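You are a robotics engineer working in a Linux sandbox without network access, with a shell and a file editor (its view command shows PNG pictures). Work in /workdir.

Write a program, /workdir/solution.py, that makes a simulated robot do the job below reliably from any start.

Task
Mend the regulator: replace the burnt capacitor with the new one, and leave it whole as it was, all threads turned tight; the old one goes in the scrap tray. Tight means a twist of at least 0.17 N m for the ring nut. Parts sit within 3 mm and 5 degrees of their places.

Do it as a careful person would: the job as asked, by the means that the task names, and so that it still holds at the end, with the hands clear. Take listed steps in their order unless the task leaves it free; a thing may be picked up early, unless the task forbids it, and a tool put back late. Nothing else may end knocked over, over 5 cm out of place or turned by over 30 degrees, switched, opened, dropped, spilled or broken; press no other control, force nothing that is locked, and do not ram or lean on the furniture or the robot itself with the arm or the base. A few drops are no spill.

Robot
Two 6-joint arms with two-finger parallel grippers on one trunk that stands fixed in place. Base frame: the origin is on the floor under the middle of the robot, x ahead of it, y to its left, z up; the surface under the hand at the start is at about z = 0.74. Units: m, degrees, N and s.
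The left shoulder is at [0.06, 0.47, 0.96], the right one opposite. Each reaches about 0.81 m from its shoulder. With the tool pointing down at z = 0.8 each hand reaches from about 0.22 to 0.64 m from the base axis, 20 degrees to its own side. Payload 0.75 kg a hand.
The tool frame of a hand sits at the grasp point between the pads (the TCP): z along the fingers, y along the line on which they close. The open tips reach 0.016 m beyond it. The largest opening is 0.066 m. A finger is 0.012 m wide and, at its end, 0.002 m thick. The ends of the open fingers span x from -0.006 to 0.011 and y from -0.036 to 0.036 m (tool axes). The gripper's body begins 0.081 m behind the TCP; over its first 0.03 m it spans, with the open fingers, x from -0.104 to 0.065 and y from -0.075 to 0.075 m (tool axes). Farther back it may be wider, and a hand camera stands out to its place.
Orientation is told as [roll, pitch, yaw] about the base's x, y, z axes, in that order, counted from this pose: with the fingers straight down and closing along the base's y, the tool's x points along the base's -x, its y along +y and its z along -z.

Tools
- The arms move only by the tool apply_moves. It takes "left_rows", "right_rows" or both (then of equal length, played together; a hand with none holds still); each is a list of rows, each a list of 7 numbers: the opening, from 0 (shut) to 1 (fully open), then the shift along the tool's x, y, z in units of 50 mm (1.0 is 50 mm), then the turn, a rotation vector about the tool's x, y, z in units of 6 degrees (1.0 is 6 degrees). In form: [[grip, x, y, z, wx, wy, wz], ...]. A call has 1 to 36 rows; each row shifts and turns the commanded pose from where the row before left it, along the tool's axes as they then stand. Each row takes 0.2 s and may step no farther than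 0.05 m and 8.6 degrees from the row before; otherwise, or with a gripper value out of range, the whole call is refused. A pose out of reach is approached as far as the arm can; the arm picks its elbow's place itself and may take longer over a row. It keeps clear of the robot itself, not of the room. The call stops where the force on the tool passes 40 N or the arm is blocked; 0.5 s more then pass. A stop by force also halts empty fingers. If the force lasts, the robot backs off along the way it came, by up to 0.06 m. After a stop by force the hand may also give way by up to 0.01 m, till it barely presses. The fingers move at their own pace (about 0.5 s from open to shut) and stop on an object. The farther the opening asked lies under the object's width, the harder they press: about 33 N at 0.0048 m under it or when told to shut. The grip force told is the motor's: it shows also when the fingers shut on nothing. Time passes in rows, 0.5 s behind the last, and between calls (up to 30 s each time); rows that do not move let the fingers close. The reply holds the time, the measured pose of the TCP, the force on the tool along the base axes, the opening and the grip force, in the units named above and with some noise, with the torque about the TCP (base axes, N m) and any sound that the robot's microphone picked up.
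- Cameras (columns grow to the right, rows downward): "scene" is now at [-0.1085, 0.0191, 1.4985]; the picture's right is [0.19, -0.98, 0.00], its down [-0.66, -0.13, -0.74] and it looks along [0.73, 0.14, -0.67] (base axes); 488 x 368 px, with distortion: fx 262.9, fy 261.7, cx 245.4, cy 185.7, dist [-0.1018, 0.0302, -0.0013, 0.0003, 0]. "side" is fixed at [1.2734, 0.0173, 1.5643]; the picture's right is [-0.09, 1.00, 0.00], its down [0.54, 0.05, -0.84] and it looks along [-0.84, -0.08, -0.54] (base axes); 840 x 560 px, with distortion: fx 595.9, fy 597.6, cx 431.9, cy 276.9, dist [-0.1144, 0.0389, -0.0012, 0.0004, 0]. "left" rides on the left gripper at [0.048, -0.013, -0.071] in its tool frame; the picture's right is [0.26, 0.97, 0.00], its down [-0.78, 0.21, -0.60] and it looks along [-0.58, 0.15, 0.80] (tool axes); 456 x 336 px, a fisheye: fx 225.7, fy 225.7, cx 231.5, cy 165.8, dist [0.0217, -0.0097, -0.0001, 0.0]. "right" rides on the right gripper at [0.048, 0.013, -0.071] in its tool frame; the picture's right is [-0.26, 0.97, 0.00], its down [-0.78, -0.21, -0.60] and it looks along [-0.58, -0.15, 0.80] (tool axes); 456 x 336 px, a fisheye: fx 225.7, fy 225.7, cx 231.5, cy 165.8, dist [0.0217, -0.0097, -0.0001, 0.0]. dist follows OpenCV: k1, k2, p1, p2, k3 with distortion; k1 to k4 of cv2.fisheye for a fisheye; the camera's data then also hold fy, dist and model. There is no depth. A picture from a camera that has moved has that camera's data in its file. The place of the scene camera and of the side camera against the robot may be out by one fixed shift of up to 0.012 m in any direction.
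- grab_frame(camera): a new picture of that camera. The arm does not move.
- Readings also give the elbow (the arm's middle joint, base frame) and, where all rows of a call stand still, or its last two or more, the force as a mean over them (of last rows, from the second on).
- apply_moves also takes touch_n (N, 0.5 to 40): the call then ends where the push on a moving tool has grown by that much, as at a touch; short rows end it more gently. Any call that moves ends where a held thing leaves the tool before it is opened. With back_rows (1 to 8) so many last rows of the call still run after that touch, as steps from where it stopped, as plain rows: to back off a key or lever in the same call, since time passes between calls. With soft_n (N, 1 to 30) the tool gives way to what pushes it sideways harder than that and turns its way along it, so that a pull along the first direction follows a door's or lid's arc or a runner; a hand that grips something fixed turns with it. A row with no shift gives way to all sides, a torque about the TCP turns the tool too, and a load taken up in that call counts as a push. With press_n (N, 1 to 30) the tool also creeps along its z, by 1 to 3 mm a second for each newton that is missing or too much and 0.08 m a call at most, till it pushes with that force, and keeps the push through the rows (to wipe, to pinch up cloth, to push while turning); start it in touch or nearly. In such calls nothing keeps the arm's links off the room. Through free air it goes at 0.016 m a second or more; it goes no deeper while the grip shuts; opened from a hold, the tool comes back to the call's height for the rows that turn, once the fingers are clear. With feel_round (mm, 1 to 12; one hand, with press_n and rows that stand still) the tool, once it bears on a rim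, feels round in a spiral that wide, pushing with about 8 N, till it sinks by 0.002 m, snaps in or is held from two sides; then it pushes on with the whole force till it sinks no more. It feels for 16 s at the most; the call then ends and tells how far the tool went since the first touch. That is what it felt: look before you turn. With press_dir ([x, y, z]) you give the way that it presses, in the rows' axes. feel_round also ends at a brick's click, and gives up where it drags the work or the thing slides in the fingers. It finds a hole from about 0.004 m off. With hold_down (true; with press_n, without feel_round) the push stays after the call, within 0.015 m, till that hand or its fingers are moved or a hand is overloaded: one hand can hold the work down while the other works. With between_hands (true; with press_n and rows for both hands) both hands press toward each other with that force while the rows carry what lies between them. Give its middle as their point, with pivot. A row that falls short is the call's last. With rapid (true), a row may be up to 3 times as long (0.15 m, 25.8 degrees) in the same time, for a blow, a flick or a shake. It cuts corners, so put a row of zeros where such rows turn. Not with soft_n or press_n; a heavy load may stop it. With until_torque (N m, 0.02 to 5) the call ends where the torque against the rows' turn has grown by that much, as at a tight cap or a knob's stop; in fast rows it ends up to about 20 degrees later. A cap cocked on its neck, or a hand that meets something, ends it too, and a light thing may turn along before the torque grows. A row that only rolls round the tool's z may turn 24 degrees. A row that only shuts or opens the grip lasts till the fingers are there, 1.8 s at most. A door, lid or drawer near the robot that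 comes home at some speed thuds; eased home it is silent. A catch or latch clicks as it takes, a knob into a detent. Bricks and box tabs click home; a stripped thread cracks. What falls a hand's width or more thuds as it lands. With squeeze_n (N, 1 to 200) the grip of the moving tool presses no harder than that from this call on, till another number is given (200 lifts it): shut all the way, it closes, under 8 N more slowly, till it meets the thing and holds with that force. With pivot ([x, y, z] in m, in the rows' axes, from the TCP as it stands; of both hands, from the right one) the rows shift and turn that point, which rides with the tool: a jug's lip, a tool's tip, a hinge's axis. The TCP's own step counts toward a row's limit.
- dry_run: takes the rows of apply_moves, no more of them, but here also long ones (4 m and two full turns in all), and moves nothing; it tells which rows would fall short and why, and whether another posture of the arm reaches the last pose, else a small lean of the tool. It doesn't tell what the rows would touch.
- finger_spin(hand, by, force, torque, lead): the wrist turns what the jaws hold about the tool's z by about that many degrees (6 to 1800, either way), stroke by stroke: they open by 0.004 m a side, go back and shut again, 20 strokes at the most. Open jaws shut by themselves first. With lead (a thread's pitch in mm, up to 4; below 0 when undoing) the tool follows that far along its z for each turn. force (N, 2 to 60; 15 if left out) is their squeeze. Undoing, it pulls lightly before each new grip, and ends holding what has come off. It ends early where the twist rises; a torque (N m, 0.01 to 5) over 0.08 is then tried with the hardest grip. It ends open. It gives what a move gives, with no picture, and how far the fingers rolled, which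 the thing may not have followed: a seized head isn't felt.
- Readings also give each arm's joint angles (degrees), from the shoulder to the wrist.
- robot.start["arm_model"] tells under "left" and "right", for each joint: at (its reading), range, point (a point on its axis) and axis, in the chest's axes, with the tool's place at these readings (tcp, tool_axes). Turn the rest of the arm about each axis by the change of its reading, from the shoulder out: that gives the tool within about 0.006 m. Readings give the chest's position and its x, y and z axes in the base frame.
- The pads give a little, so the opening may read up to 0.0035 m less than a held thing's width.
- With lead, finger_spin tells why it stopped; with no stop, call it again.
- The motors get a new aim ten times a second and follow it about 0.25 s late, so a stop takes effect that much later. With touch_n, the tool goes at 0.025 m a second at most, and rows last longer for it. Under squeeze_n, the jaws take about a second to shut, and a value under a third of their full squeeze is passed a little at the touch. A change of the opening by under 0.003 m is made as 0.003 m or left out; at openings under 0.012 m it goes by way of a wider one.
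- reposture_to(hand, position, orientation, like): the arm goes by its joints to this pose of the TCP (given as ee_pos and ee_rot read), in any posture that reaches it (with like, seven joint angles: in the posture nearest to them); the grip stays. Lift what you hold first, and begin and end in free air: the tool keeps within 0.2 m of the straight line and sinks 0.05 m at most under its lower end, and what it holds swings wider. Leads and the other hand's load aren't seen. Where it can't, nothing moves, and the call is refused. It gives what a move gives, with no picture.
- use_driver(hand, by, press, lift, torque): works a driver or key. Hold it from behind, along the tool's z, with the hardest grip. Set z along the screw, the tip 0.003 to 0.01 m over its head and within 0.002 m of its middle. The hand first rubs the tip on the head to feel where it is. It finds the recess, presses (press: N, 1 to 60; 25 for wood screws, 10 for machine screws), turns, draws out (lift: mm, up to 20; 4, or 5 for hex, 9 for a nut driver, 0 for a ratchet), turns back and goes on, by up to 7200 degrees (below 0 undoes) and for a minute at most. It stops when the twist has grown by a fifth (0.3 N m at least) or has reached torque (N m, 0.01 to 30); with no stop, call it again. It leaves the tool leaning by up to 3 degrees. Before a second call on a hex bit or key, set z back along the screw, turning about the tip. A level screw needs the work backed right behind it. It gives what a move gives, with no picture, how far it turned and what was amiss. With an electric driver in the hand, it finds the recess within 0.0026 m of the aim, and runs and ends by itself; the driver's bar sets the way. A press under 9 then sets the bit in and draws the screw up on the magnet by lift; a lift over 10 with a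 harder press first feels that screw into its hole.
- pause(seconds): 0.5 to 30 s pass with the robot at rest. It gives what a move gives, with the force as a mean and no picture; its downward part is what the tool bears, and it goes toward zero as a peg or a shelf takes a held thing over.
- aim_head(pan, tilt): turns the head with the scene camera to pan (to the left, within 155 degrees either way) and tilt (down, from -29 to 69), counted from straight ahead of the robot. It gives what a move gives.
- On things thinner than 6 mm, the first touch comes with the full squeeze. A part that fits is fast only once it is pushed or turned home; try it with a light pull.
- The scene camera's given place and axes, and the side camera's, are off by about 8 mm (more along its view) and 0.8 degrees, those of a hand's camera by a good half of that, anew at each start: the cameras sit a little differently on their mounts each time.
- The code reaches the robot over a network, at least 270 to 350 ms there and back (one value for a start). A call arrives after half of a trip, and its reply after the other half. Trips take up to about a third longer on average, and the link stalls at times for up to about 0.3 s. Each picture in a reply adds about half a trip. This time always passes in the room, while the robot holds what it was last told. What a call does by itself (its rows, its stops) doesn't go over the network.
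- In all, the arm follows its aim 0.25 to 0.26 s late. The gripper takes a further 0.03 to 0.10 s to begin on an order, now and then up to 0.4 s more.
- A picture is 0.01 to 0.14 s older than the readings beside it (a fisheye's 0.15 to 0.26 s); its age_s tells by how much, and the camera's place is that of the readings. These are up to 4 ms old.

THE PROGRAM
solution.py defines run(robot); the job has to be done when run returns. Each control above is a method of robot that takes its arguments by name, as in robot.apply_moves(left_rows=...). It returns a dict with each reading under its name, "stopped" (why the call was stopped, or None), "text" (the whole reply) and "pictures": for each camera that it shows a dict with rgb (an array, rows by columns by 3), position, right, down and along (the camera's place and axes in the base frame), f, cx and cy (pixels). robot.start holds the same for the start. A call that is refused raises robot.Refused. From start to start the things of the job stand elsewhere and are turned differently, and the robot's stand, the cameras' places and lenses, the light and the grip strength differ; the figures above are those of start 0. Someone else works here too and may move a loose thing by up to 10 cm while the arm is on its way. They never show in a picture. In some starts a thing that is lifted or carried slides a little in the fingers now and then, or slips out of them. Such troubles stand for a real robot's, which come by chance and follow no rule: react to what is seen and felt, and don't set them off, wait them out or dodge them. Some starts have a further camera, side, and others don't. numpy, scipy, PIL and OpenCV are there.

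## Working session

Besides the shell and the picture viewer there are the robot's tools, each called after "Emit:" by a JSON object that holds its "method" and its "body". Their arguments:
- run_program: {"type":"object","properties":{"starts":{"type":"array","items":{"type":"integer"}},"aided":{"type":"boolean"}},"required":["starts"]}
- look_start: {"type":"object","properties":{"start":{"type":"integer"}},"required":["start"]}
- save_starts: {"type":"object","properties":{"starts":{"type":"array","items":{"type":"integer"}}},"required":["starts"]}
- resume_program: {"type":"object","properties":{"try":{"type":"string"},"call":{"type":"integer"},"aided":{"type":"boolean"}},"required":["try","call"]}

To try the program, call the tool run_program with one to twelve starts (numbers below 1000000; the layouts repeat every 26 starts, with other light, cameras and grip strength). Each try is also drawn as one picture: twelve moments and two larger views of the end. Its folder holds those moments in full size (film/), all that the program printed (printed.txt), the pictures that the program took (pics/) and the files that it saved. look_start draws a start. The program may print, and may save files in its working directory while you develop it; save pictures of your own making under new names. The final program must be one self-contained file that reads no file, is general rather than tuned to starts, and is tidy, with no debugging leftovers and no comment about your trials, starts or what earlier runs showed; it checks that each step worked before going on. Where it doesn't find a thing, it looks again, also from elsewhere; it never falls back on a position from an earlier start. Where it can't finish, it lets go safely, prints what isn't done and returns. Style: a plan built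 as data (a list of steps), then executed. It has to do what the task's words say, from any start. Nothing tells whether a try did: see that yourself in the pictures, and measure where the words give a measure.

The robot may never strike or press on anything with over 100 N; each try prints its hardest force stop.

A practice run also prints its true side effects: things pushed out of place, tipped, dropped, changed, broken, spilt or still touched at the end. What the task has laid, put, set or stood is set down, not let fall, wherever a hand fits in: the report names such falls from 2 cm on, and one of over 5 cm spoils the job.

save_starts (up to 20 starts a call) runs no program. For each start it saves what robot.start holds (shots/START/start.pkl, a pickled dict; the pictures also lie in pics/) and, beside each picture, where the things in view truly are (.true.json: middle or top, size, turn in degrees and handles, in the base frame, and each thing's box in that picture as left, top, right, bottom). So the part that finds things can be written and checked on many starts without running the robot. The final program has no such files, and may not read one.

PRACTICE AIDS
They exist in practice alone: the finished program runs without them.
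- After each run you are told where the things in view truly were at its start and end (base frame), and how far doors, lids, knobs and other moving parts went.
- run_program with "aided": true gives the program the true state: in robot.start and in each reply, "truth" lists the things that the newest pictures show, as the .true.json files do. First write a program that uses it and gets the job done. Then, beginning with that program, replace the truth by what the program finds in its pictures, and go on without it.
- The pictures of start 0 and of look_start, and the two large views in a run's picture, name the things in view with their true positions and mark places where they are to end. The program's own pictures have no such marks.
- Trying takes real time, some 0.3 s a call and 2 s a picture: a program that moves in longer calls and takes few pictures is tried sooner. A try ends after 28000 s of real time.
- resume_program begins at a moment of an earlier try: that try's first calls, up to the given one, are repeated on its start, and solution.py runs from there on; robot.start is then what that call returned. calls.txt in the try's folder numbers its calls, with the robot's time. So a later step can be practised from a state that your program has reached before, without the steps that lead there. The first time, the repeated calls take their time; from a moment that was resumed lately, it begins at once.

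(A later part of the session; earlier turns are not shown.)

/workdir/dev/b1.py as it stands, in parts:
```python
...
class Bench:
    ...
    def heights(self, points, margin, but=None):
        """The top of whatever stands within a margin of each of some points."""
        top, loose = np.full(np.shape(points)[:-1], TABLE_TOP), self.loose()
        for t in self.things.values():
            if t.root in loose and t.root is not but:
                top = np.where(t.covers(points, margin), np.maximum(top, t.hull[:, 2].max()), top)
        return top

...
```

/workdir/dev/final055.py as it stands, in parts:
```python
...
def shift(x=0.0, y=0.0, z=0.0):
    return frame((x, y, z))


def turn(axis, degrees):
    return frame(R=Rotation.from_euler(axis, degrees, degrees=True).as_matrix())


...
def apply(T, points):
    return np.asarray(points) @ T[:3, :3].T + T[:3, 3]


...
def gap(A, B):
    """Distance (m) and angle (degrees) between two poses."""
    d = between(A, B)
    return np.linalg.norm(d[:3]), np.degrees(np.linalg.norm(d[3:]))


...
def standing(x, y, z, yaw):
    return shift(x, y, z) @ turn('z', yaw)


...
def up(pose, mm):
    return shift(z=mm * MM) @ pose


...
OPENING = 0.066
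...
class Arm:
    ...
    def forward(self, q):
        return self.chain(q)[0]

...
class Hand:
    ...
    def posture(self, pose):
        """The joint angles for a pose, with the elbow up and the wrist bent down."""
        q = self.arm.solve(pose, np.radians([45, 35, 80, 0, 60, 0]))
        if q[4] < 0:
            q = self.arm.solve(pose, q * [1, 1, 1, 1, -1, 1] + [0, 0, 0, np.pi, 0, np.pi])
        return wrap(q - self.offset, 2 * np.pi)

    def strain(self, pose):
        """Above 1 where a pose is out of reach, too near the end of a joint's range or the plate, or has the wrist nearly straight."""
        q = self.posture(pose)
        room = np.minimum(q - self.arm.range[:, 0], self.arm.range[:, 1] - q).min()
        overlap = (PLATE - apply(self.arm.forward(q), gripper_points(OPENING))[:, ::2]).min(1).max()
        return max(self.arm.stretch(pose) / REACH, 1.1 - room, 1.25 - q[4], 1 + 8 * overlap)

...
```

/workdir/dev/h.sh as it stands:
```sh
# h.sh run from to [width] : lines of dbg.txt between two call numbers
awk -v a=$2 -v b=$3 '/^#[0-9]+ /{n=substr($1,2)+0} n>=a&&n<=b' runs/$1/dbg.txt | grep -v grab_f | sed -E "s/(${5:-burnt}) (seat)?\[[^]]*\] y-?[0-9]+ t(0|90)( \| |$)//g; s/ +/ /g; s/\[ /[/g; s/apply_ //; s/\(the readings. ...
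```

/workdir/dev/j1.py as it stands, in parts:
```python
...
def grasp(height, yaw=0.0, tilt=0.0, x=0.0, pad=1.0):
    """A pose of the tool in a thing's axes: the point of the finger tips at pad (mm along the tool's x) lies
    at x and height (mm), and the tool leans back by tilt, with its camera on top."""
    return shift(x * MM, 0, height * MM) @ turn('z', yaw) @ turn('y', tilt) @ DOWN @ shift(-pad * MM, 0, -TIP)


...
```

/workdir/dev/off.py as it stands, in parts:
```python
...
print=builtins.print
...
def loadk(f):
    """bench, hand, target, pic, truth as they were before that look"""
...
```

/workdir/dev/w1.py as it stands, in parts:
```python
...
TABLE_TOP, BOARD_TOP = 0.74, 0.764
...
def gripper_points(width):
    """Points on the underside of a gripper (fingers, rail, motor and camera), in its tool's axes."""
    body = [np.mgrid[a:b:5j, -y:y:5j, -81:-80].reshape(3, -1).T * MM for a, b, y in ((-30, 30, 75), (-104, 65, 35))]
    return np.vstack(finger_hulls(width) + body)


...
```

View /workdir/runs/058_start47/film.png

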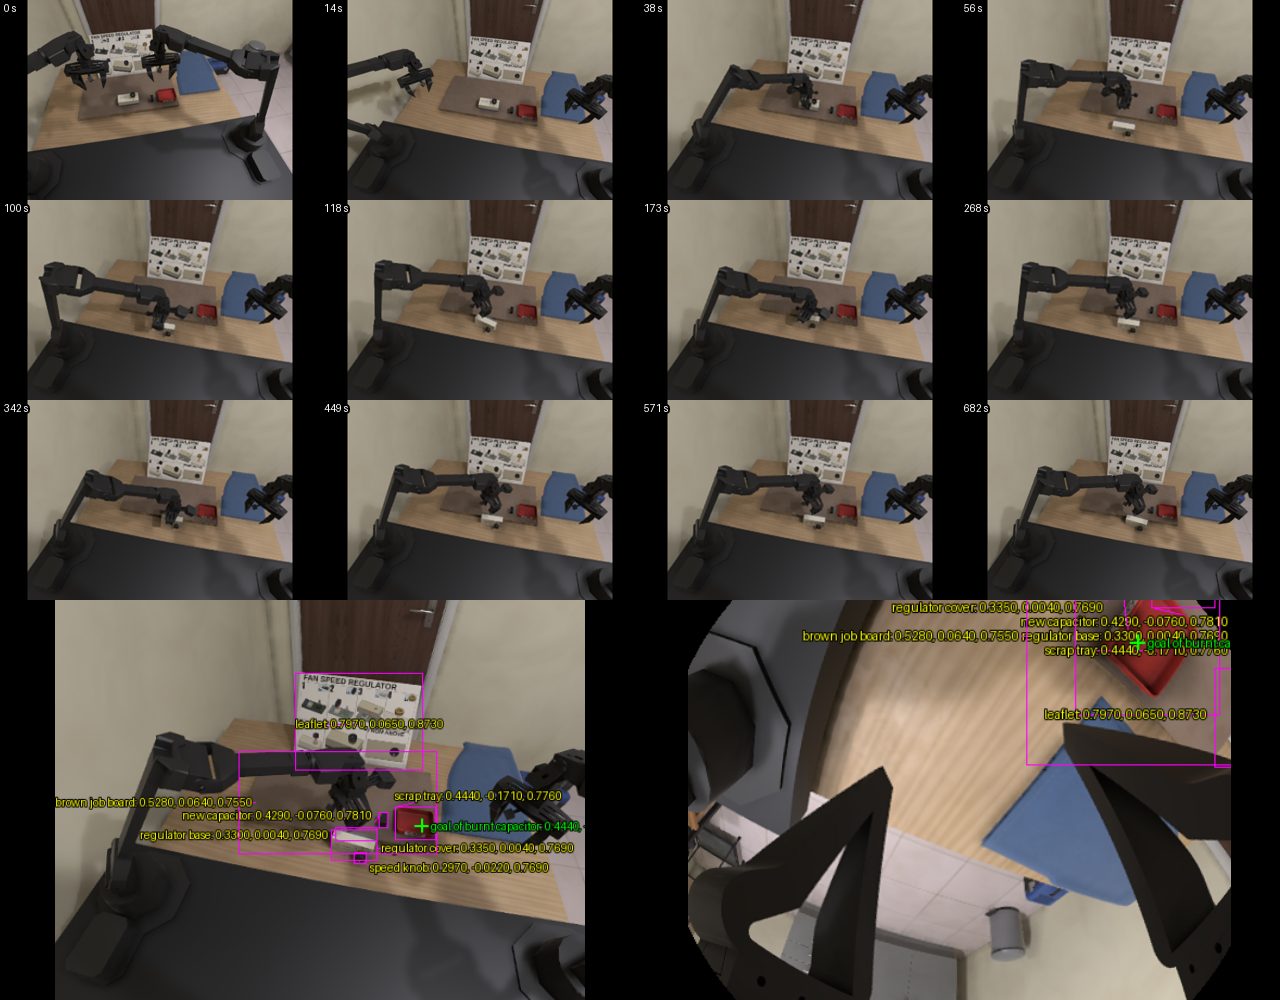

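```bash
cd /workdir; sh dev/h.sh 058_start89 24 120 200 'new c' | grep -v "^ T:" | head -130
```

```text
#24 t=56.6 L4 [371.8 118.3 854.1][-0.7 10.7 89.8] F[1.2 -1.3 -8. ] T[-25 -17 8] w65.9 g0 
#25 t=58.0 L1 [371.8 118.2 855. ][-0.9 10.5 89.9] F[3.3 -2. -6.7] T[-14 -2 1] w0.0 g25 
INJECTED drop ('bring', -5, False)
#27 pause t=59.9 seconds=0.5 
!!!! bring: the regulator slipped out of the fingers
== checkpoint 27 trouble
#28 t=62.2 L7 [371.7 116.4 888.3][-1.1 10.9 89.6] F[-0.3 -0.7 -6.5] T[-18 -32 0] w0.0 g26 
#29 t=70.5 L31 [351.6 139. 866.3][0. 0.5 -48.6] F[6.4 -6.7 -1.3] T[8 18 10] w65.9 g0 
 look left regulator True {'board': 0.35, 'tray': 0.94, 'regul': 0.76, 'new c': 0.72} eps [0.3 -0. 0. -0.2 -0.1 -0.1] rel [2.8 2.3 -0. 0.1 -0.3 0.5] err [2.6 0.7 -1. ]
#31 t=78.5 L31 [368.2 125.8 895.3][0.1 9.8 89.3] F[8.6 -8.9 -3. ] T[29 15 -12] w65.9 g0 
 look left regulator True {'board': 0.65, 'regul': 0.91} eps [-0.1 0.1 0.1 0.1 0.1 0. ] rel [-0.2 -0.7 -0. -0.2 0.3 -0. ] err [2.6 0.6 -0.9]
#33 t=81.4 L5 [371.7 118. 848.4][-0. 9.6 90.5] F[1.7 -0.5 4.3] T[28 18 -9] w65.9 g0 
 look left regulator True {'board': 0.72, 'regul': 0.89} eps [0. 0.1 -0.1 0.1 0. 0. ] rel [-0.2 0.3 -0.2 0. 0. -0. ] err [2.5 0.6 -0.9]
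#35 t=84.1 L4 [369.5 118.2 848.1][0.2 10. 90.3] F[10.2 -11. -4. ] T[29 20 -9] w65.9 g0 
#36 t=86.8 L9 [369.9 120. 796.9][0.2 10.1 90. ] F[1.5 -1.1 4.1] T[26 18 -7] w65.9 g0 
#37 t=88.5 L4 [372. 119.5 796.1][0.1 9.9 90.4] F[-7.5 7.2 3.3] T[8 18 2] w65.9 g0 
#38 t=90.1 L4 [371.3 118.3 796.7][0.1 10.1 90. ] F[10.6 -10.4 -6.4] T[24 22 -11] w65.9 g0 
#39 t=91.9 L1 [370.3 118.4 797. ][0.3 10. 90. ] F[2.3 -2.3 -0.6] T[-23 -25 13] w57.0 g33 
#40 t=94.2 L7 [370.6 117.6 818.7][-0.4 10.5 90. ] F[1.3 -0.2 -11.5] T[-23 -18 9] w57.0 g33 
#41 t=96.4 L7 [312.2 121.4 810.9][0.7 9. 89.7] F[4. -5.4 -0.9] T[29 20 -10] w57.0 g33 
#42 t=99.5 L11 [313.6 -16.2 793.9][0.6 9.5 90.2] F[-2.7 5.1 2.9] T[27 25 -1] w57.0 g33 
 grip regulator 0.75 moved [-0. 0. -0.1 0.1 0.1 0. ] seat [-4.9 -0. 32.6]
 look left board True {'board': 0.5, 'new c': 0.46} eps [-0.1 0.6 -0.2 0. 0. -0.1] rel [-1.2 -1. -0.3 -0.1 -0.1 -0.1] err [2.6 -2. -0.3]
#44 t=102.9 L4 [315. -19.9 782.1][0.7 9.3 89.7] F[-7.3 12.6 2.5] T[32 11 -8] w57.0 g33 
#45 t=105.2 L7 [316.4 -20.8 773.2][0.3 10.3 89.9] F[-1.2 2.2 7.2] T[59 -2 -8] w57.0 g33 
#46 t=107.3 L1 [316.7 -21.2 773. ][0.2 10.4 89.9] F[4.5 -7.5 -0.2] T[28 18 -3] w65.9 g0 
#47 t=109.6 L7 [317.2 -20.5 796.9][0.3 10.1 90.4] F[2.4 -5.4 -7.9] T[-27 -11 6] w65.9 g0 
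== checkpoint 47 bring
===== replace ()
#48 t=111.7 L6 [315.5 -14.9 872.8][0.1 10. 89.5] F[0.8 -1.7 -8. ] T[-33 -9 8] w65.9 g0 
 look left regulator True {'board': 0.51, 'tray': 0.37, 'regul': 0.9, 'new c': 0.56} eps [-0.4 -0.1 -0.2 0.1 0. 0. ] rel [0.5 -0.9 0.1 0. 0.1 0. ] err [1.5 -1.1 0. ]
#50 t=114.5 L5 [316.1 -17.5 822.6][0.1 9.7 90.2] F[-1.7 1.4 3.7] T[21 5 -6] w65.9 g0 
 look left regulator True {'board': 0.56, 'tray': 0.48, 'regul': 0.88, 'new c': 0.53} eps [-0.2 0. -0.2 0.1 -0.2 0. ] rel [-0.2 0.6 -0.1 0.2 0. 0.1] err [1.1 -1.3 -0.1]
#52 t=117.0 L4 [316.9 -22.9 823.8][-0. 10.1 89.9] F[-8.3 14.4 0.6] T[-26 -25 4] w65.9 g0 
#53 t=118.7 L4 [314.7 -21.9 822.1][0.2 9.8 89.9] F[10.3 -16.8 -4.8] T[28 12 -4] w65.9 g0 
#54 t=120.3 L4 [315.2 -21.8 825.7][-0. 10. 89.8] F[9.5 -17.1 -3.1] T[18 22 1] w65.9 g0 
#55 t=122.0 L4 [315.5 -22. 825.3][-0. 10.3 89.8] F[-4.2 6.5 1.2] T[-11 -18 -1] w65.9 g0 
#56 t=124.7 L9 [315.7 -19.8 772.3][0. 10.1 89.9] F[-0.6 0.9 4.2] T[10 18 3] w65.9 g0 
#57 t=126.3 L4 [317.1 -22.2 772.9][0.1 9.7 90. ] F[-8.9 14. 2.8] T[-33 -9 8] w65.9 g0 
#58 t=128.1 L1 [317.2 -22.3 772.9][0.1 9.7 90. ] F[-4.1 6. 2.6] T[-19 15 4] w57.0 g33 
#59 t=130.4 L7 [317.4 -22.6 789.4][0.3 9.6 90. ] F[1.6 -2.1 -11.6] T[-29 -7 6] w57.0 g32 
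#60 t=133.4 L11 [314.5 118.3 809.6][0.7 9.2 90.5] F[-0.5 0.2 -2.8] T[-22 -22 6] w57.0 g33 
#61 t=135.1 L4 [352.8 118.3 814. ][0.9 9.1 90.7] F[-8.8 8.2 -0.3] T[-13 -34 -3] w57.0 g32 
#62 t=136.8 L4 [353.8 117.2 815.4][0.9 9.1 90.6] F[-7.2 7. 0.1] T[-14 -22 -3] w57.0 g33 
#63 t=138.4 L1 [352.4 116.1 815. ][1. 9.1 90.4] F[-0.2 0.5 0.3] T[-2 -2 -1] w65.9 g0 
#64 t=140.1 L4 [354.7 114.9 842.3][0.6 9.6 90.2] F[-0.2 -0.2 -7.7] T[-30 -18 6] w65.9 g0 
#65 t=141.6 L1 [354.8 115.4 842.7][0.7 9.5 90.1] F[0.9 0.3 -7.3] T[-15 -29 -1] w0.0 g26 
INJECTED drop ('replace', -15, False)
#67 pause t=143.4 seconds=0.5 
!!!! replace: the regulator slipped out of the fingers
== checkpoint 67 trouble
#68 t=151.8 L31 [337.6 136.8 873.3][0.2 -0.7 -49.4] F[8.9 -10.4 -4.7] T[-29 -13 10] w65.9 g0 
 search regulator [329.9 117.5 740. ][0. 0. -90.2] 0.71 66.1s
 look left regulator True {'board': 0.42, 'tray': 0.83, 'regul': 0.61, 'new c': 0.7} eps [0.7 -0.4 -0.1 -0.3 0. -0. ] rel [2.2 62.3 -22.1 -30.2 -0.4 0.5] err [17.7 -1.2 -1.4]
#70 t=189.6 L32 [319.2 123.8 889.9][-30.1 8.4 82.6] F[4.1 -8.2 -3.2] T[23 8 17] w65.9 g0 
 look left regulator True {'board': 0.42, 'regul': 0.75} eps [0.8 0.4 0.1 0.3 0.5 0.1] rel [-1.3 1.2 -0.6 -0.5 0.4 -0.5] err [17.1 -0.9 -0.9]
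#72 t=191.9 L5 [324.9 123. 881.1][-29.1 8. 83.4] F[-4.6 7.7 2.1] T[23 10 22] w65.9 g0 ['left hand out of reach, approached as far as the arm can: row 2 (row 2: joint 6 at its end (1 is at the shoulder
 look left regulator True {'board': 0.41, 'regul': 0.64} eps [0.5 0.2 0.1 0.2 0.3 0.1] rel [0.2 -0.1 -0.1 0.1 -0.1 0.1] err [16.8 -0.5 -0.9]
#74 t=194.2 L5 [324.5 122.6 877.3][-29. 8.1 83.6] F[-2.5 4.4 3. ] T[21 -5 7] w65.9 g0 ['left hand out of reach, approached as far as the arm can: row 2 (row 2: joint 6 at its end (1 is at the shoulder
#75 t=195.5 L5 [324.5 121.6 875.6][-28.9 8.2 83.4] F[-1.4 1. 3.6] T[35 -3 8] w65.9 g0 ['left hand out of reach, approached as far as the arm can: row 2 (row 2: joint 6 at its end (1 is at the shoulder
#76 t=196.8 L5 [323.6 121.2 873.6][-28.7 8.2 83.5] F[-0.1 0.3 5. ] T[31 8 22] w65.9 g0 ['left hand out of reach, approached as far as the arm can: row 2 (row 2: joint 6 at its end (1 is at the shoulde
#77 t=198.0 L5 [323. 120.7 870.4][-28.5 8. 83.3] F[-2.7 2.5 3. ] T[27 -2 14] w65.9 g0 ['left hand out of reach, approached as far as the arm can: row 2 (row 2: joint 6 at its end (1 is at the shoulder
#78 t=199.3 L5 [322.5 120.4 867.4][-28.3 8. 83.2] F[-1.2 2.3 3.7] T[33 -3 7] w65.9 g0 ['left hand out of reach, approached as far as the arm can: row 2 (row 2: joint 6 at its end (1 is at the shoulder
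#79 t=200.5 L5 [322.6 119.7 866.2][-28.3 8.2 83.2] F[2. -0.4 5.7] T[29 7 20] w65.9 g0 ['left hand out of reach, approached as far as the arm can: row 2 (row 2: joint 6 at its end (1 is at the shoulder
#80 t=201.8 L5 [322.1 119.6 864.5][-28.2 8. 83.1] F[-1.9 1.7 3.6] T[32 7 19] w65.9 g0 ['left hand out of reach, approached as far as the arm can: row 2 (row 2: joint 6 at its end (1 is at the shoulder
#81 t=203.1 L5 [321.7 118.9 862.9][-28. 8.1 83. ] F[0. -1.3 5. ] T[30 2 17] w65.9 g0 ['left hand out of reach, approached as far as the arm can: row 2 (row 2: joint 6 at its end (1 is at the shoulder)
#82 t=204.3 L5 [320.7 118.6 860.4][-27.8 8. 83. ] F[-0.7 3. 2.6] T[9 -12 -6] w65.9 g0 ['left hand out of reach, approached as far as the arm can: row 2 (row 2: joint 6 at its end (1 is at the shoulder
#83 t=205.6 L4 [320.4 118.4 859.9][-27.8 8. 83. ] F[0.8 -1. 4.8] T[30 10 19] w65.9 g0 ['left hand out of reach, approached as far as the arm can: row 2 (row 2: joint 6 at its end (1 is at the shoulder
#84 t=207.0 L11 [322. 120.2 849.6][-26.8 7.7 83.3] F[-4.6 6.8 3.5] T[30 -5 8] w65.9 g0 ['left hand out of reach, approached as far as the arm can: row 3 (row 3: joint 6 at its end (1 is at the shoulde
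#85 t=208.3 L10 [322.3 119.8 845. ][-26.8 7.4 83. ] F[-2.2 2.6 4. ] T[13 -3 0] w65.9 g0 ['left hand out of reach, approached as far as the arm can: row 2 (row 2: joint 6 at its end (1 is at the should
#86 t=209.8 L10 [326.3 121.9 835.3][-26.3 7.2 83. ] F[-2.7 4.7 3.5] T[26 -4 11] w65.9 g0 ['left hand out of reach, approached as far as the arm can: row 3 (row 3: joint 6 at its end (1 is at the shoul
#87 t=211.1 L9 [326.2 122.7 831.3][-25.9 7.1 83.1] F[-4. 3.6 4.4] T[28 9 20] w65.9 g0 ['left hand out of reach, approached as far as the arm can: row 2 (row 2: joint 6 at its end (1 is at the shoulder
#88 t=212.3 L8 [326.2 122.9 827.9][-25.6 6.9 82.8] F[-3.3 4.9 2.9] T[31 -8 7] w65.9 g0 ['left hand out of reach, approached as far as the arm can: row 2 (row 2: joint 6 at its end (1 is at the shoulde
#89 t=213.6 L8 [327.5 122.5 825. ][-25.7 7.2 82.8] F[-1.2 0.2 4.6] T[25 6 23] w65.9 g0 ['left hand out of reach, approached as far as the arm can: row 2 (row 2: joint 6 at its end (1 is at the shoulde
#90 t=214.8 L8 [327.5 122.7 822.1][-25.7 7. 82.6] F[-3.2 3.3 4.2] T[20 8 14] w65.9 g0 ['left hand out of reach, approached as far as the arm can: row 2 (row 2: joint 6 at its end (1 is at the shoulder
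#91 t=216.1 L7 [328.3 122.9 819.9][-25.5 7. 82.3] F[-1.7 0.5 4.7] T[28 0 16] w65.9 g0 ['left hand out of reach, approached as far as the arm can: row 2 (row 2: joint 6 at its end (1 is at the shoulder
#92 t=217.4 L7 [328.1 122.9 817.6][-25.4 6.9 82.4] F[-1.5 2.5 4.8] T[28 7 20] w65.9 g0 ['left hand out of reach, approached as far as the arm can: row 2 (row 2: joint 6 at its end (1 is at the shoulde
#93 t=218.8 L1 [328.3 123.6 816.3][-25.3 6.8 82.6] F[-4.2 7.6 1.7] T[-33 -1 -10] w0.0 g26 
!!!! replace: the fingers missed the regulator
== checkpoint 93 trouble
#94 t=221.1 L7 [328.1 122.9 847.3][-25.1 6.9 82.7] F[0.7 0.2 -8.9] T[-29 -8 -19] w0.0 g26 
#95 t=223.2 L6 [327.7 123.6 870.9][-25.5 7.2 82.4] F[0.1 -0.2 -8.3] T[-27 -10 -15] w0.0 g26 
#96 t=224.7 L5 [321. 124.6 883. ][-28.7 8.2 84.3] F[5.7 -10.1 -4.3] T[-21 3 -2] w65.9 g0 ['left hand out of reach, approached as far as the arm can: row 3 (row 3: joint 6 at its end (1 is at the shoul
 look left regulator True {'board': 0.42, 'regul': 0.75} eps [0.6 0.3 0.3 0.2 0.5 0.1] rel [-0.3 0.2 -0. -0.2 0. -0.1] err [16.7 -0.1 -0.7]
#98 t=227.0 L5 [323.4 126.1 874. ][-28.1 7.8 84.5] F[-2.7 4.1 3.5] T[21 10 20] w65.9 g0 ['left hand out of reach, approached as far as the arm can: row 2 (row 2: joint 6 at its end (1 is at the should
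 look left regulator True {'board': 0.4, 'regul': 0.74} eps [0.6 0.2 0.2 0.2 0.5 0.1] rel [0.1 0.1 -0.3 -0.1 0. 0. ] err [16.4 0.4 -0.7]
#100 t=229.4 L5 [323.2 125. 871.3][-28. 7.8 84.2] F[-0.8 0.9 4. ] T[32 -9 14] w65.9 g0 ['left hand out of reach, approached as far as the arm can: row 2 (row 2: joint 6 at its end (1 is at the shoulde
#101 t=230.6 L5 [323.5 124.6 868.7][-27.9 7.9 84.2] F[-0.2 -0.4 4.6] T[21 8 22] w65.9 g0 ['left hand out of reach, approached as far as the arm can: row 2 (row 2: joint 6 at its end (1 is at the shoul
#102 t=231.9 L5 [322.7 125.1 865.9][-27.6 7.5 84. ] F[-1. 2.3 3.5] T[11 -3 -1] w65.9 g0 ['left hand out of reach, approached as far as the arm can: row 2 (row 2: joint 6 at its end (1 is at the should
#103 t=233.2 L5 [321.4 125. 862.7][-27.4 7.3 84.1] F[-0.9 3.3 3.9] T[27 6 25] w65.9 g0 ['left hand out of reach, approached as far as the arm can: row 2 (row 2: joint 6 at its end (1 is at the shoulde
#104 t=234.4 L5 [321.2 122.4 862.3][-27.4 7.9 83.8] F[-1.2 -0.7 4.4] T[33 0 18] w65.9 g0 ['left hand out of reach, approached as far as the arm can: row 2 (row 2: joint 6 at its end (1 is at the shoul
#105 t=235.7 L5 [320.4 122.1 859.9][-27.2 7.7 83.7] F[-0.4 0.5 3. ] T[33 -6 10] w65.9 g0 ['left hand out of reach, approached as far as the arm can: row 2 (row 2: joint 6 at its end (1 is at the shoul
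#106 t=237.0 L4 [320. 121.8 857.5][-27.1 7.7 83.6] F[-0.1 1. 4.4] T[30 8 24] w65.9 g0 ['left hand out of reach, approached as far as the arm can: row 2 (row 2: joint 6 at its end (1 is at the shoulder
#107 t=238.2 L4 [320. 121.8 857.4][-27.1 7.7 83.6] F[0.5 -1.6 3.8] T[27 10 20] w65.9 g0 ['left hand out of reach, approached as far as the arm can: row 2 (row 2: joint 6 at its end (1 is at the should
#108 t=239.5 L4 [319.7 121.6 856.4][-27. 7.7 83.5] F[-1. 0.4 3.3] T[33 -5 10] w65.9 g0 ['left hand out of reach, approached as far as the arm can: row 2 (row 2: joint 6 at its end (1 is at the shoulde
#109 t=240.8 L4 [319. 121. 855.7][-26.9 7.8 83.5] F[-0.5 0.1 4.8] T[26 7 20] w65.9 g0 ['left hand out of reach, approached as far as the arm can: row 2 (row 2: joint 6 at its end (1 is at the shoulder
#110 t=242.2 L11 [319.1 122.6 845.5][-26.2 6.9 83.2] F[-4.7 7.1 3.5] T[33 -5 4] w65.9 g0 ['left hand out of reach, approached as far as the arm can: row 3 (row 3: joint 6 at its end (1 is at the shoul
#111 t=243.5 L10 [320.2 122.5 842. ][-26. 7.1 83.3] F[-3.4 5. 3.4] T[16 -5 4] w65.9 g0 ['left hand out of reach, approached as far as the arm can: row 2 (row 2: joint 6 at its end (1 is at the shoulde
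#112 t=245.0 L10 [323.8 124.4 832.6][-25.5 6.8 83.2] F[-2.7 4.7 4.1] T[28 8 21] w65.9 g0 ['left hand out of reach, approached as far as the arm can: row 3 (row 3: joint 6 at its end (1 is at the shoul
#113 t=246.3 L9 [324.4 123.3 830.8][-25.6 7. 83.1] F[-2.6 1.6 3.2] T[21 1 7] w65.9 g0 ['left hand out of reach, approached as far as the arm can: row 2 (row 2: joint 6 at its end (1 is at the shoulder
#114 t=247.6 L8 [324.4 123.4 827.3][-25.4 6.9 83.1] F[-2.6 1.7 4.8] T[28 7 20] w65.9 g0 ['left hand out of reach, approached as far as the arm can: row 2 (row 2: joint 6 at its end (1 is at the should
#115 t=248.9 L8 [325.2 124.4 822.5][-25.1 6.6 83. ] F[-4.2 4.5 3.4] T[33 -7 6] w65.9 g0 ['left hand out of reach, approached as far as the arm can: row 2 (row 2: joint 6 at its end (1 is at the should
#116 t=250.2 L8 [325.4 124.6 820. ][-24.9 6.7 82.7] F[-2.1 1.3 3.8] T[29 -3 16] w65.9 g0 ['left hand out of reach, approached as far as the arm can: row 2 (row 2: joint 6 at its end (1 is at the shoul
#117 t=251.4 L7 [325.4 124.7 817.6][-24.9 6.5 82.7] F[-1.4 1.9 4.6] T[28 3 28] w65.9 g0 ['left hand out of reach, approached as far as the arm can: row 2 (row 2: joint 6 at its end (1 is at the should
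#118 t=252.7 L7 [325.5 124.6 815.8][-24.9 6.6 82.6] F[-1.4 1.8 4.1] T[25 9 19] w65.9 g0 ['left hand out of reach, approached as far as the arm can: row 2 (row 2: joint 6 at its end (1 is at the should
#119 t=254.2 L1 [325.7 125.2 814.6][-24.7 6.4 82.6] F[-3.2 7.1 3.2] T[-33 3 -6] w0.0 g26 
!!!! replace: the fingers missed the regulator
== checkpoint 119 trouble
#120 t=256.4 L7 [325.4 124.6 845.1][-24.5 6.6 82.7] F[0.5 -0.9 -8.5] T[-31 -10 -15] w0.0 g26 
```

```bash
cd /workdir/dev; cat > t61.py <<'EOF'
exec(open('/workdir/dev/off.py').read())
b,hand,t,pic,tp=loadk('../runs/058_start89/k_071.pkl')
L,R=b.link.hands
print(np.degrees(L.arm.range))
for X,Y in ((.33,.118),(.33,.0),(.33,.215),(.43,.215),(.43,0.015)):
  for roll in (30,42):
    pose=standing(X-.025,Y,TABLE_TOP,-90)@turn('x',roll)@shift(0,.029)
    out=[]
    for h in (L,R):
      for tilt in (10,25,40):
        for yaw in (180,0):
          T=pose@grasp(18,yaw,tilt,3)
          out.append(f'{h.side[0]}{tilt}/{yaw}:{h.strain(T):.2f},{h.strain(up(T,70)):.2f}')
    print(X,Y,roll,' '.join(out))
EOF
python3 t61.py
```

```text
[[-175.  175.]
 [-104.   70.]
 [   2.  178.]
 [-175.  175.]
 [-105.  126.]
 [-175.  175.]]
0.33 0.118 30 l10/180:0.82,1.05 l10/0:0.82,0.77 l25/180:0.98,1.07 l25/0:0.84,0.84 l40/180:0.97,0.91 l40/0:0.93,0.92 r10/180:1.36,1.27 r10/0:1.14,1.05 r25/180:1.42,1.23 r25/0:1.08,1.13 r40/180:1.38,1.31 r40/0:1.13,1.09
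0.33 0.118 42 l10/180:0.91,0.90 l10/0:0.93,0.90 l25/180:0.90,0.88 l25/0:0.94,0.90 l40/180:1.08,1.04 l40/0:0.91,0.90 r10/180:1.35,1.25 r10/0:0.99,1.10 r25/180:1.40,1.31 r25/0:0.94,0.90 r40/180:1.43,1.35 r40/0:0.91,0.95
0.33 0.0 30 l10/180:1.00,1.17 l10/0:0.94,0.94 l25/180:0.97,1.01 l25/0:1.05,1.04 l40/180:1.06,1.11 l40/0:1.42,1.32 r10/180:0.93,0.93 r10/0:0.98,1.15 r25/180:1.02,1.03 r25/0:1.00,0.99 r40/180:1.42,1.31 r40/0:1.10,1.11
0.33 0.0 42 l10/180:0.91,0.90 l10/0:0.93,0.92 l25/180:0.90,0.88 l25/0:1.03,1.02 l40/180:0.86,0.86 l40/0:1.40,1.29 r10/180:0.94,0.91 r10/0:0.94,0.91 r25/180:1.01,1.01 r25/0:0.94,0.90 r40/180:1.39,1.28 r40/0:0.90,0.90
0.33 0.215 30 l10/180:0.92,1.01 l10/0:0.82,0.77 l25/180:1.11,1.15 l25/0:0.83,0.78 l40/180:0.77,0.75 l40/0:0.80,0.77 r10/180:1.36,1.30 r10/0:1.41,1.17 r25/180:1.39,1.39 r25/0:1.28,1.19 r40/180:1.48,1.48 r40/0:1.05,1.00
0.33 0.215 42 l10/180:0.91,0.90 l10/0:0.93,0.91 l25/180:0.91,0.88 l25/0:0.94,0.91 l40/180:0.99,0.92 l40/0:0.90,0.91 r10/180:1.39,1.31 r10/0:1.20,1.15 r25/180:1.44,1.38 r25/0:1.25,1.12 r40/180:1.47,1.46 r40/0:1.00,1.02
0.43 0.215 30 l10/180:1.04,0.91 l10/0:0.69,0.70 l25/180:1.00,1.11 l25/0:0.77,0.77 l40/180:0.65,0.75 l40/0:0.86,0.85 r10/180:1.38,1.35 r10/0:1.39,1.22 r25/180:1.44,1.44 r25/0:1.35,1.27 r40/180:1.52,1.52 r40/0:1.34,1.23
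0.43 0.215 42 l10/180:0.79,0.87 l10/0:0.64,0.64 l25/180:1.13,1.10 l25/0:0.73,0.73 l40/180:0.66,0.66 l40/0:0.83,0.82 r10/180:1.40,1.32 r10/0:1.19,1.19 r25/180:1.42,1.41 r25/0:1.39,1.34 r40/180:1.51,1.50 r40/0:1.21,1.06
0.43 0.015 30 l10/180:1.07,0.93 l10/0:0.98,0.99 l25/180:1.15,0.92 l25/0:1.15,1.23 l40/180:1.01,1.09 l40/0:1.40,1.29 r10/180:1.02,1.02 r10/0:1.04,0.92 r25/180:1.32,1.19 r25/0:1.07,0.89 r40/180:1.35,1.24 r40/0:1.08,1.14
0.43 0.015 42 l10/180:0.83,1.03 l10/0:0.95,0.95 l25/180:0.91,0.93 l25/0:1.14,1.04 l40/180:1.14,1.11 l40/0:1.46,1.36 r10/180:0.99,0.99 r10/0:0.89,1.08 r25/180:1.41,1.31 r25/0:0.93,0.91 r40/180:1.47,1.37 r40/0:1.06,1.05
```

```bash
cd /workdir/dev; cat > t62.py <<'EOF'
exec(open('/workdir/dev/off.py').read())
b,hand,t,pic,tp=loadk('../runs/058_start89/k_071.pkl')
L,R=b.link.hands
print('now',np.degrees(L.q))
for X,Y in ((.33,.118),(.33,.0),(.43,.215)):
  for roll in (30,42):
    pose=standing(X-.025,Y,TABLE_TOP,-90)@turn('x',roll)@shift(0,.029)
    for h in (L,):
      for tilt in (10,25):
        for yaw in (180,0):
          T=pose@grasp(18,yaw,tilt,3)
          q=[h.posture(P) for P in (T,up(T,70))]
          print(X,Y,roll,h.side,tilt,yaw,np.degrees(q[0]),np.degrees(q[1]),[round(gap(h.arm.forward(a+h.offset),P)[0]*1e3) for a,P in zip(q,(T,up(T,70)))])
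EOF
python3 t62.py; grep -m2 "joint 6" ../runs/058_start89/dbg.txt
```

```text
now [ 61.8  10.  117.7 -37.   34.5 174.9]
0.33 0.118 30 left 10 180 [  63.6   25.9  120.2  -65.    24.6 -150.1] [  63.6   15.3  118.9  -45.5   31.4 -172. ] [0, 0]
0.33 0.118 30 left 10 0 [ 68.2  34.2 102.8 -41.9  51.4  10.6] [ 68.2  25.4 101.5 -37.2  59.1   2.6] [0, 0]
0.33 0.118 30 left 25 180 [  57.8   24.2  129.7 -139.6   15.6  -81.2] [  57.8   11.6  129.   -77.8   10.5 -144.1] [0, 0]
0.33 0.118 30 left 25 0 [ 69.6  43.4  87.6 -36.5  71.6   5.7] [ 69.6  35.3  87.  -35.1  78.6   0.3] [0, 0]
0.33 0.118 42 left 10 180 [  70.1   28.2  123.7  -89.    35.2 -123.1] [  70.1   16.4  123.5  -72.    37.1 -143.9] [0, 0]
0.33 0.118 42 left 10 0 [ 73.7  35.9 106.1 -56.5  55.2  29.2] [ 73.7  26.2 105.9 -51.2  60.9  19.5] [0, 0]
0.33 0.118 42 left 25 180 [  64.4   26.8  133.3 -135.    32.8  -84. ] [  64.4   12.9  133.7 -113.8   24.8 -107.9] [0, 0]
0.33 0.118 42 left 25 0 [ 74.2  44.5  90.8 -46.4  73.2  20.1] [ 74.2  35.7  91.2 -44.8  79.   13.8] [0, 0]
0.33 0.0 30 left 10 180 [  70.    39.4   92.2  -43.4   36.6 -169.3] [  70.    31.4   90.9  -35.9   43.7 -178.8] [0, 0]
0.33 0.0 30 left 10 0 [ 72.8  51.4  67.5 -33.8  67.9   0.8] [ 72.8  44.7  66.  -32.2  74.8  -4. ] [0, 0]
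0.33 0.0 30 left 25 180 [  66.4   35.3  104.9  -74.6   15.9 -140.5] [  66.4   25.9  104.3  -46.4   20.9 -170. ] [0, 0]
0.33 0.0 30 left 25 0 [ 73.5  67.   38.7 -32.9  94.2  -6.1] [ 73.5  60.9  37.4 -33.4 100.4 -10.3] [0, 0]
0.33 0.0 42 left 10 180 [  75.2   40.7   95.5  -65.3   41.6 -147.5] [  75.2   31.9   95.2  -56.7   45.9 -159.2] [0, 0]
0.33 0.0 42 left 10 0 [ 77.3  52.1  71.4 -46.7  68.6  14.2] [ 77.3  44.6  71.1 -44.7  74.    8.3] [0, 0]
0.33 0.0 42 left 25 180 [  71.6   36.9  108.  -101.6   28.1 -114.7] [  71.6   26.7  108.3  -82.1   27.7 -136.5] [0, 0]
0.33 0.0 42 left 25 0 [ 77.3  66.1  44.9 -42.4  92.3   4.7] [ 77.3  58.9  45.5 -42.6  97.1   0.2] [0, 0]
0.43 0.215 30 left 10 180 [  40.4   24.2  123.8  -78.2   12.1 -156.8] [ 40.4  13.  122.5 -36.5  19.2 160.4] [0, 0]
0.43 0.215 30 left 10 0 [ 49.   30.3 110.9 -50.9  39.4   2.8] [ 49.   20.8 109.6 -42.1  46.8  -9. ] [0, 0]
0.43 0.215 30 left 25 180 [ 31.9  24.4 129.3 150.2  14.4 -33.1] [ 31.9  11.9 128.6  77.5   7.9  40.4] [0, 0]
0.43 0.215 30 left 25 0 [ 52.7  38.2  98.5 -45.8  59.2  -0. ] [ 52.7  29.4  97.9 -42.2  65.9  -7.6] [0, 0]
0.43 0.215 42 left 10 180 [  45.6   25.5  130.5 -123.1   26.1 -109.4] [  45.6   12.5  130.2  -92.9   21.7 -141.9] [0, 0]
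0.43 0.215 42 left 10 0 [ 54.   31.1 117.  -73.5  42.5  30.3] [ 54.   20.2 116.8 -62.6  46.5  15.3] [0, 0]
0.43 0.215 42 left 25 180 [  36.2   26.   135.9 -176.9   30.6  -66.4] [  36.2   11.5  136.2 -174.9   16.6  -68.6] [0, 0]
0.43 0.215 42 left 25 0 [ 57.1  38.5 104.2 -59.   59.8  19.3] [ 57.1  28.8 104.5 -54.6  64.9  10.2] [0, 0]
#72 apply_ t=191.9 L5 [324.9 123.  881.1][-29.1   8.   83.4] F[-4.6  7.7  2.1] T[23 10 22] w65.9 g0   ['left hand out of reach, approached as far as the arm can: row 2 (row 2: joint 6 at its end (1 is at the shoulder); short by 0.014 m and 1.0 degrees)']
#74 apply_ t=194.2 L5 [324.5 122.6 877.3][-29.    8.1  83.6] F[-2.5  4.4  3. ] T[21 -5  7] w65.9 g0   ['left hand out of reach, approached as far as the arm can: row 2 (row 2: joint 6 at its end (1 is at the shoulder); short by 0.021 m and 1.0 degrees)']
```

```bash
cd /workdir/dev; cat > t63.py <<'EOF'
exec(open('/workdir/dev/off.py').read())
b,hand,t,pic,tp=loadk('../runs/058_start89/k_071.pkl')
L,R=b.link.hands
rest=turn('x',90)@shift(0,.029)
for h in (L,R):
 for gy in (0,180):
  g=shift(z=.021)@turn('x',-90)@grasp(9,gy,10,-4)
  print(h.side,gy,'take',[f'{h.strain(standing(x,y,TABLE_TOP,-90)@rest@g):.2f}/{np.degrees(h.posture(standing(x,y,TABLE_TOP,-90)@rest@g)[5]):.0f}' for x,y in ((.3,.0),(.3,.2),(.42,0),(.42,.2),(.45,.1))])
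  for y in (-.02,.06,.14):
    out=[]
    for yaw in range(-180,180,30):
      T=standing(.285,y,TABLE_TOP,yaw)@turn('x',-57)@rest@g
      P=apply(T,gripper_points(OPENING)); room=(P[:,2]-b.heights(P,.01,t)).min()
      out.append(f'{yaw}:{h.strain(T):.2f}/{room*1e3:.0f}/{np.degrees(h.posture(T)[5]):.0f}')
    print('   ',y,' '.join(out))
EOF
python3 t63.py
```

```text
left 0 take ['0.97/-23', '0.85/-31', '1.32/-36', '0.80/-44', '0.96/-41']
    -0.02 -180:1.40/9/-94 -150:1.39/6/-71 -120:1.40/-22/-53 -90:1.41/-30/-34 -60:1.16/-7/-24 -30:0.86/1/-33 0:0.69/9/-48 30:1.03/9/-78 60:1.24/9/-110 90:1.32/9/-133 120:1.38/9/-143 150:1.46/9/-134
    0.06 -180:1.39/9/-122 -150:1.41/6/-90 -120:1.37/-30/-66 -90:1.32/-8/-40 -60:0.95/-7/-40 -30:0.77/1/-43 0:0.60/9/-58 30:1.03/9/-79 60:1.25/9/-96 90:1.32/9/-118 120:1.38/9/-129 150:1.42/9/-132
    0.14 -180:1.13/9/-114 -150:1.23/6/-99 -120:1.22/-7/-73 -90:0.99/-8/-57 -60:0.87/-7/-50 -30:0.70/1/-52 0:0.59/9/-65 30:1.03/9/-83 60:1.25/9/-86 90:1.32/9/-104 120:1.38/9/-118 150:1.42/9/-120
left 180 take ['0.84/148', '0.85/124', '0.96/138', '0.72/114', '0.87/125']
    -0.02 -180:1.33/3/62 -150:1.33/-23/80 -120:1.35/-32/105 -90:1.40/-28/151 -60:0.91/-7/137 -30:0.78/6/124 0:1.16/9/97 30:1.43/9/64 60:1.37/9/38 90:1.35/9/27 120:1.32/9/24 150:1.32/9/44
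    0.06 -180:1.29/-6/68 -150:1.34/1/91 -120:1.34/-27/122 -90:1.00/-8/129 -60:0.82/-7/126 -30:0.78/6/114 0:1.16/9/92 30:1.43/9/76 60:1.37/9/54 90:1.34/9/40 120:1.25/9/37 150:1.23/9/45
    0.14 -180:1.18/9/65 -150:1.32/1/90 -120:1.06/-7/109 -90:0.91/-8/117 -60:0.75/-7/117 -30:0.78/6/107 0:1.17/9/87 30:1.44/9/83 60:1.37/9/69 90:1.34/9/52 120:1.26/9/48 150:1.00/9/52
right 0 take ['0.86/150', '1.18/155', '0.97/139', '1.27/132', '1.25/144']
    -0.02 -180:1.12/9/96 -150:0.73/6/121 -120:0.88/-22/133 -90:1.53/-30/157 -60:1.36/-7/114 -30:1.33/1/87 0:1.31/9/68 30:1.27/9/47 60:1.29/9/31 90:1.36/9/36 120:1.38/9/48 150:1.41/9/72
    0.06 -180:1.12/9/101 -150:0.80/6/133 -120:0.98/-30/146 -90:1.39/-8/136 -60:1.35/-7/97 -30:1.36/1/77 0:1.36/9/61 30:1.33/9/44 60:1.37/9/24 90:1.36/9/21 120:1.38/9/32 150:1.41/9/58
    0.14 -180:1.12/9/109 -150:0.91/6/149 -120:1.45/-7/175 -90:1.37/-8/110 -60:1.40/-7/85 -30:1.48/1/68 0:1.49/9/55 30:1.43/9/41 60:1.37/9/24 90:1.41/9/7 120:1.38/9/14 150:1.41/9/36
right 180 take ['0.98/-22', '1.31/-17', '1.21/-34', '1.39/-25', '1.27/-32']
    -0.02 -180:0.65/3/-52 -150:0.83/-23/-36 -120:1.05/-32/-31 -90:1.39/-28/-36 -60:1.39/-7/-58 -30:1.39/6/-79 0:1.40/9/-107 30:1.48/9/-143 60:1.41/9/-133 90:1.36/9/-124 120:1.25/9/-101 150:1.00/9/-77
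    0.06 -180:0.76/-6/-40 -150:0.93/1/-24 -120:1.42/-27/-10 -90:1.43/-8/-28 -60:1.41/-7/-45 -30:1.40/6/-62 0:1.41/9/-83 30:1.44/9/-115 60:1.41/9/-152 90:1.36/9/-139 120:1.25/9/-117 150:1.00/9/-76
    0.14 -180:0.87/9/-24 -150:1.13/1/-6 -120:1.46/-7/-4 -90:1.37/-8/-33 -60:1.47/-7/-53 -30:1.50/6/-64 0:1.46/9/-68 30:1.41/9/-87 60:1.42/9/-166 90:1.36/9/-158 120:1.25/9/-139 150:1.03/9/-77
```

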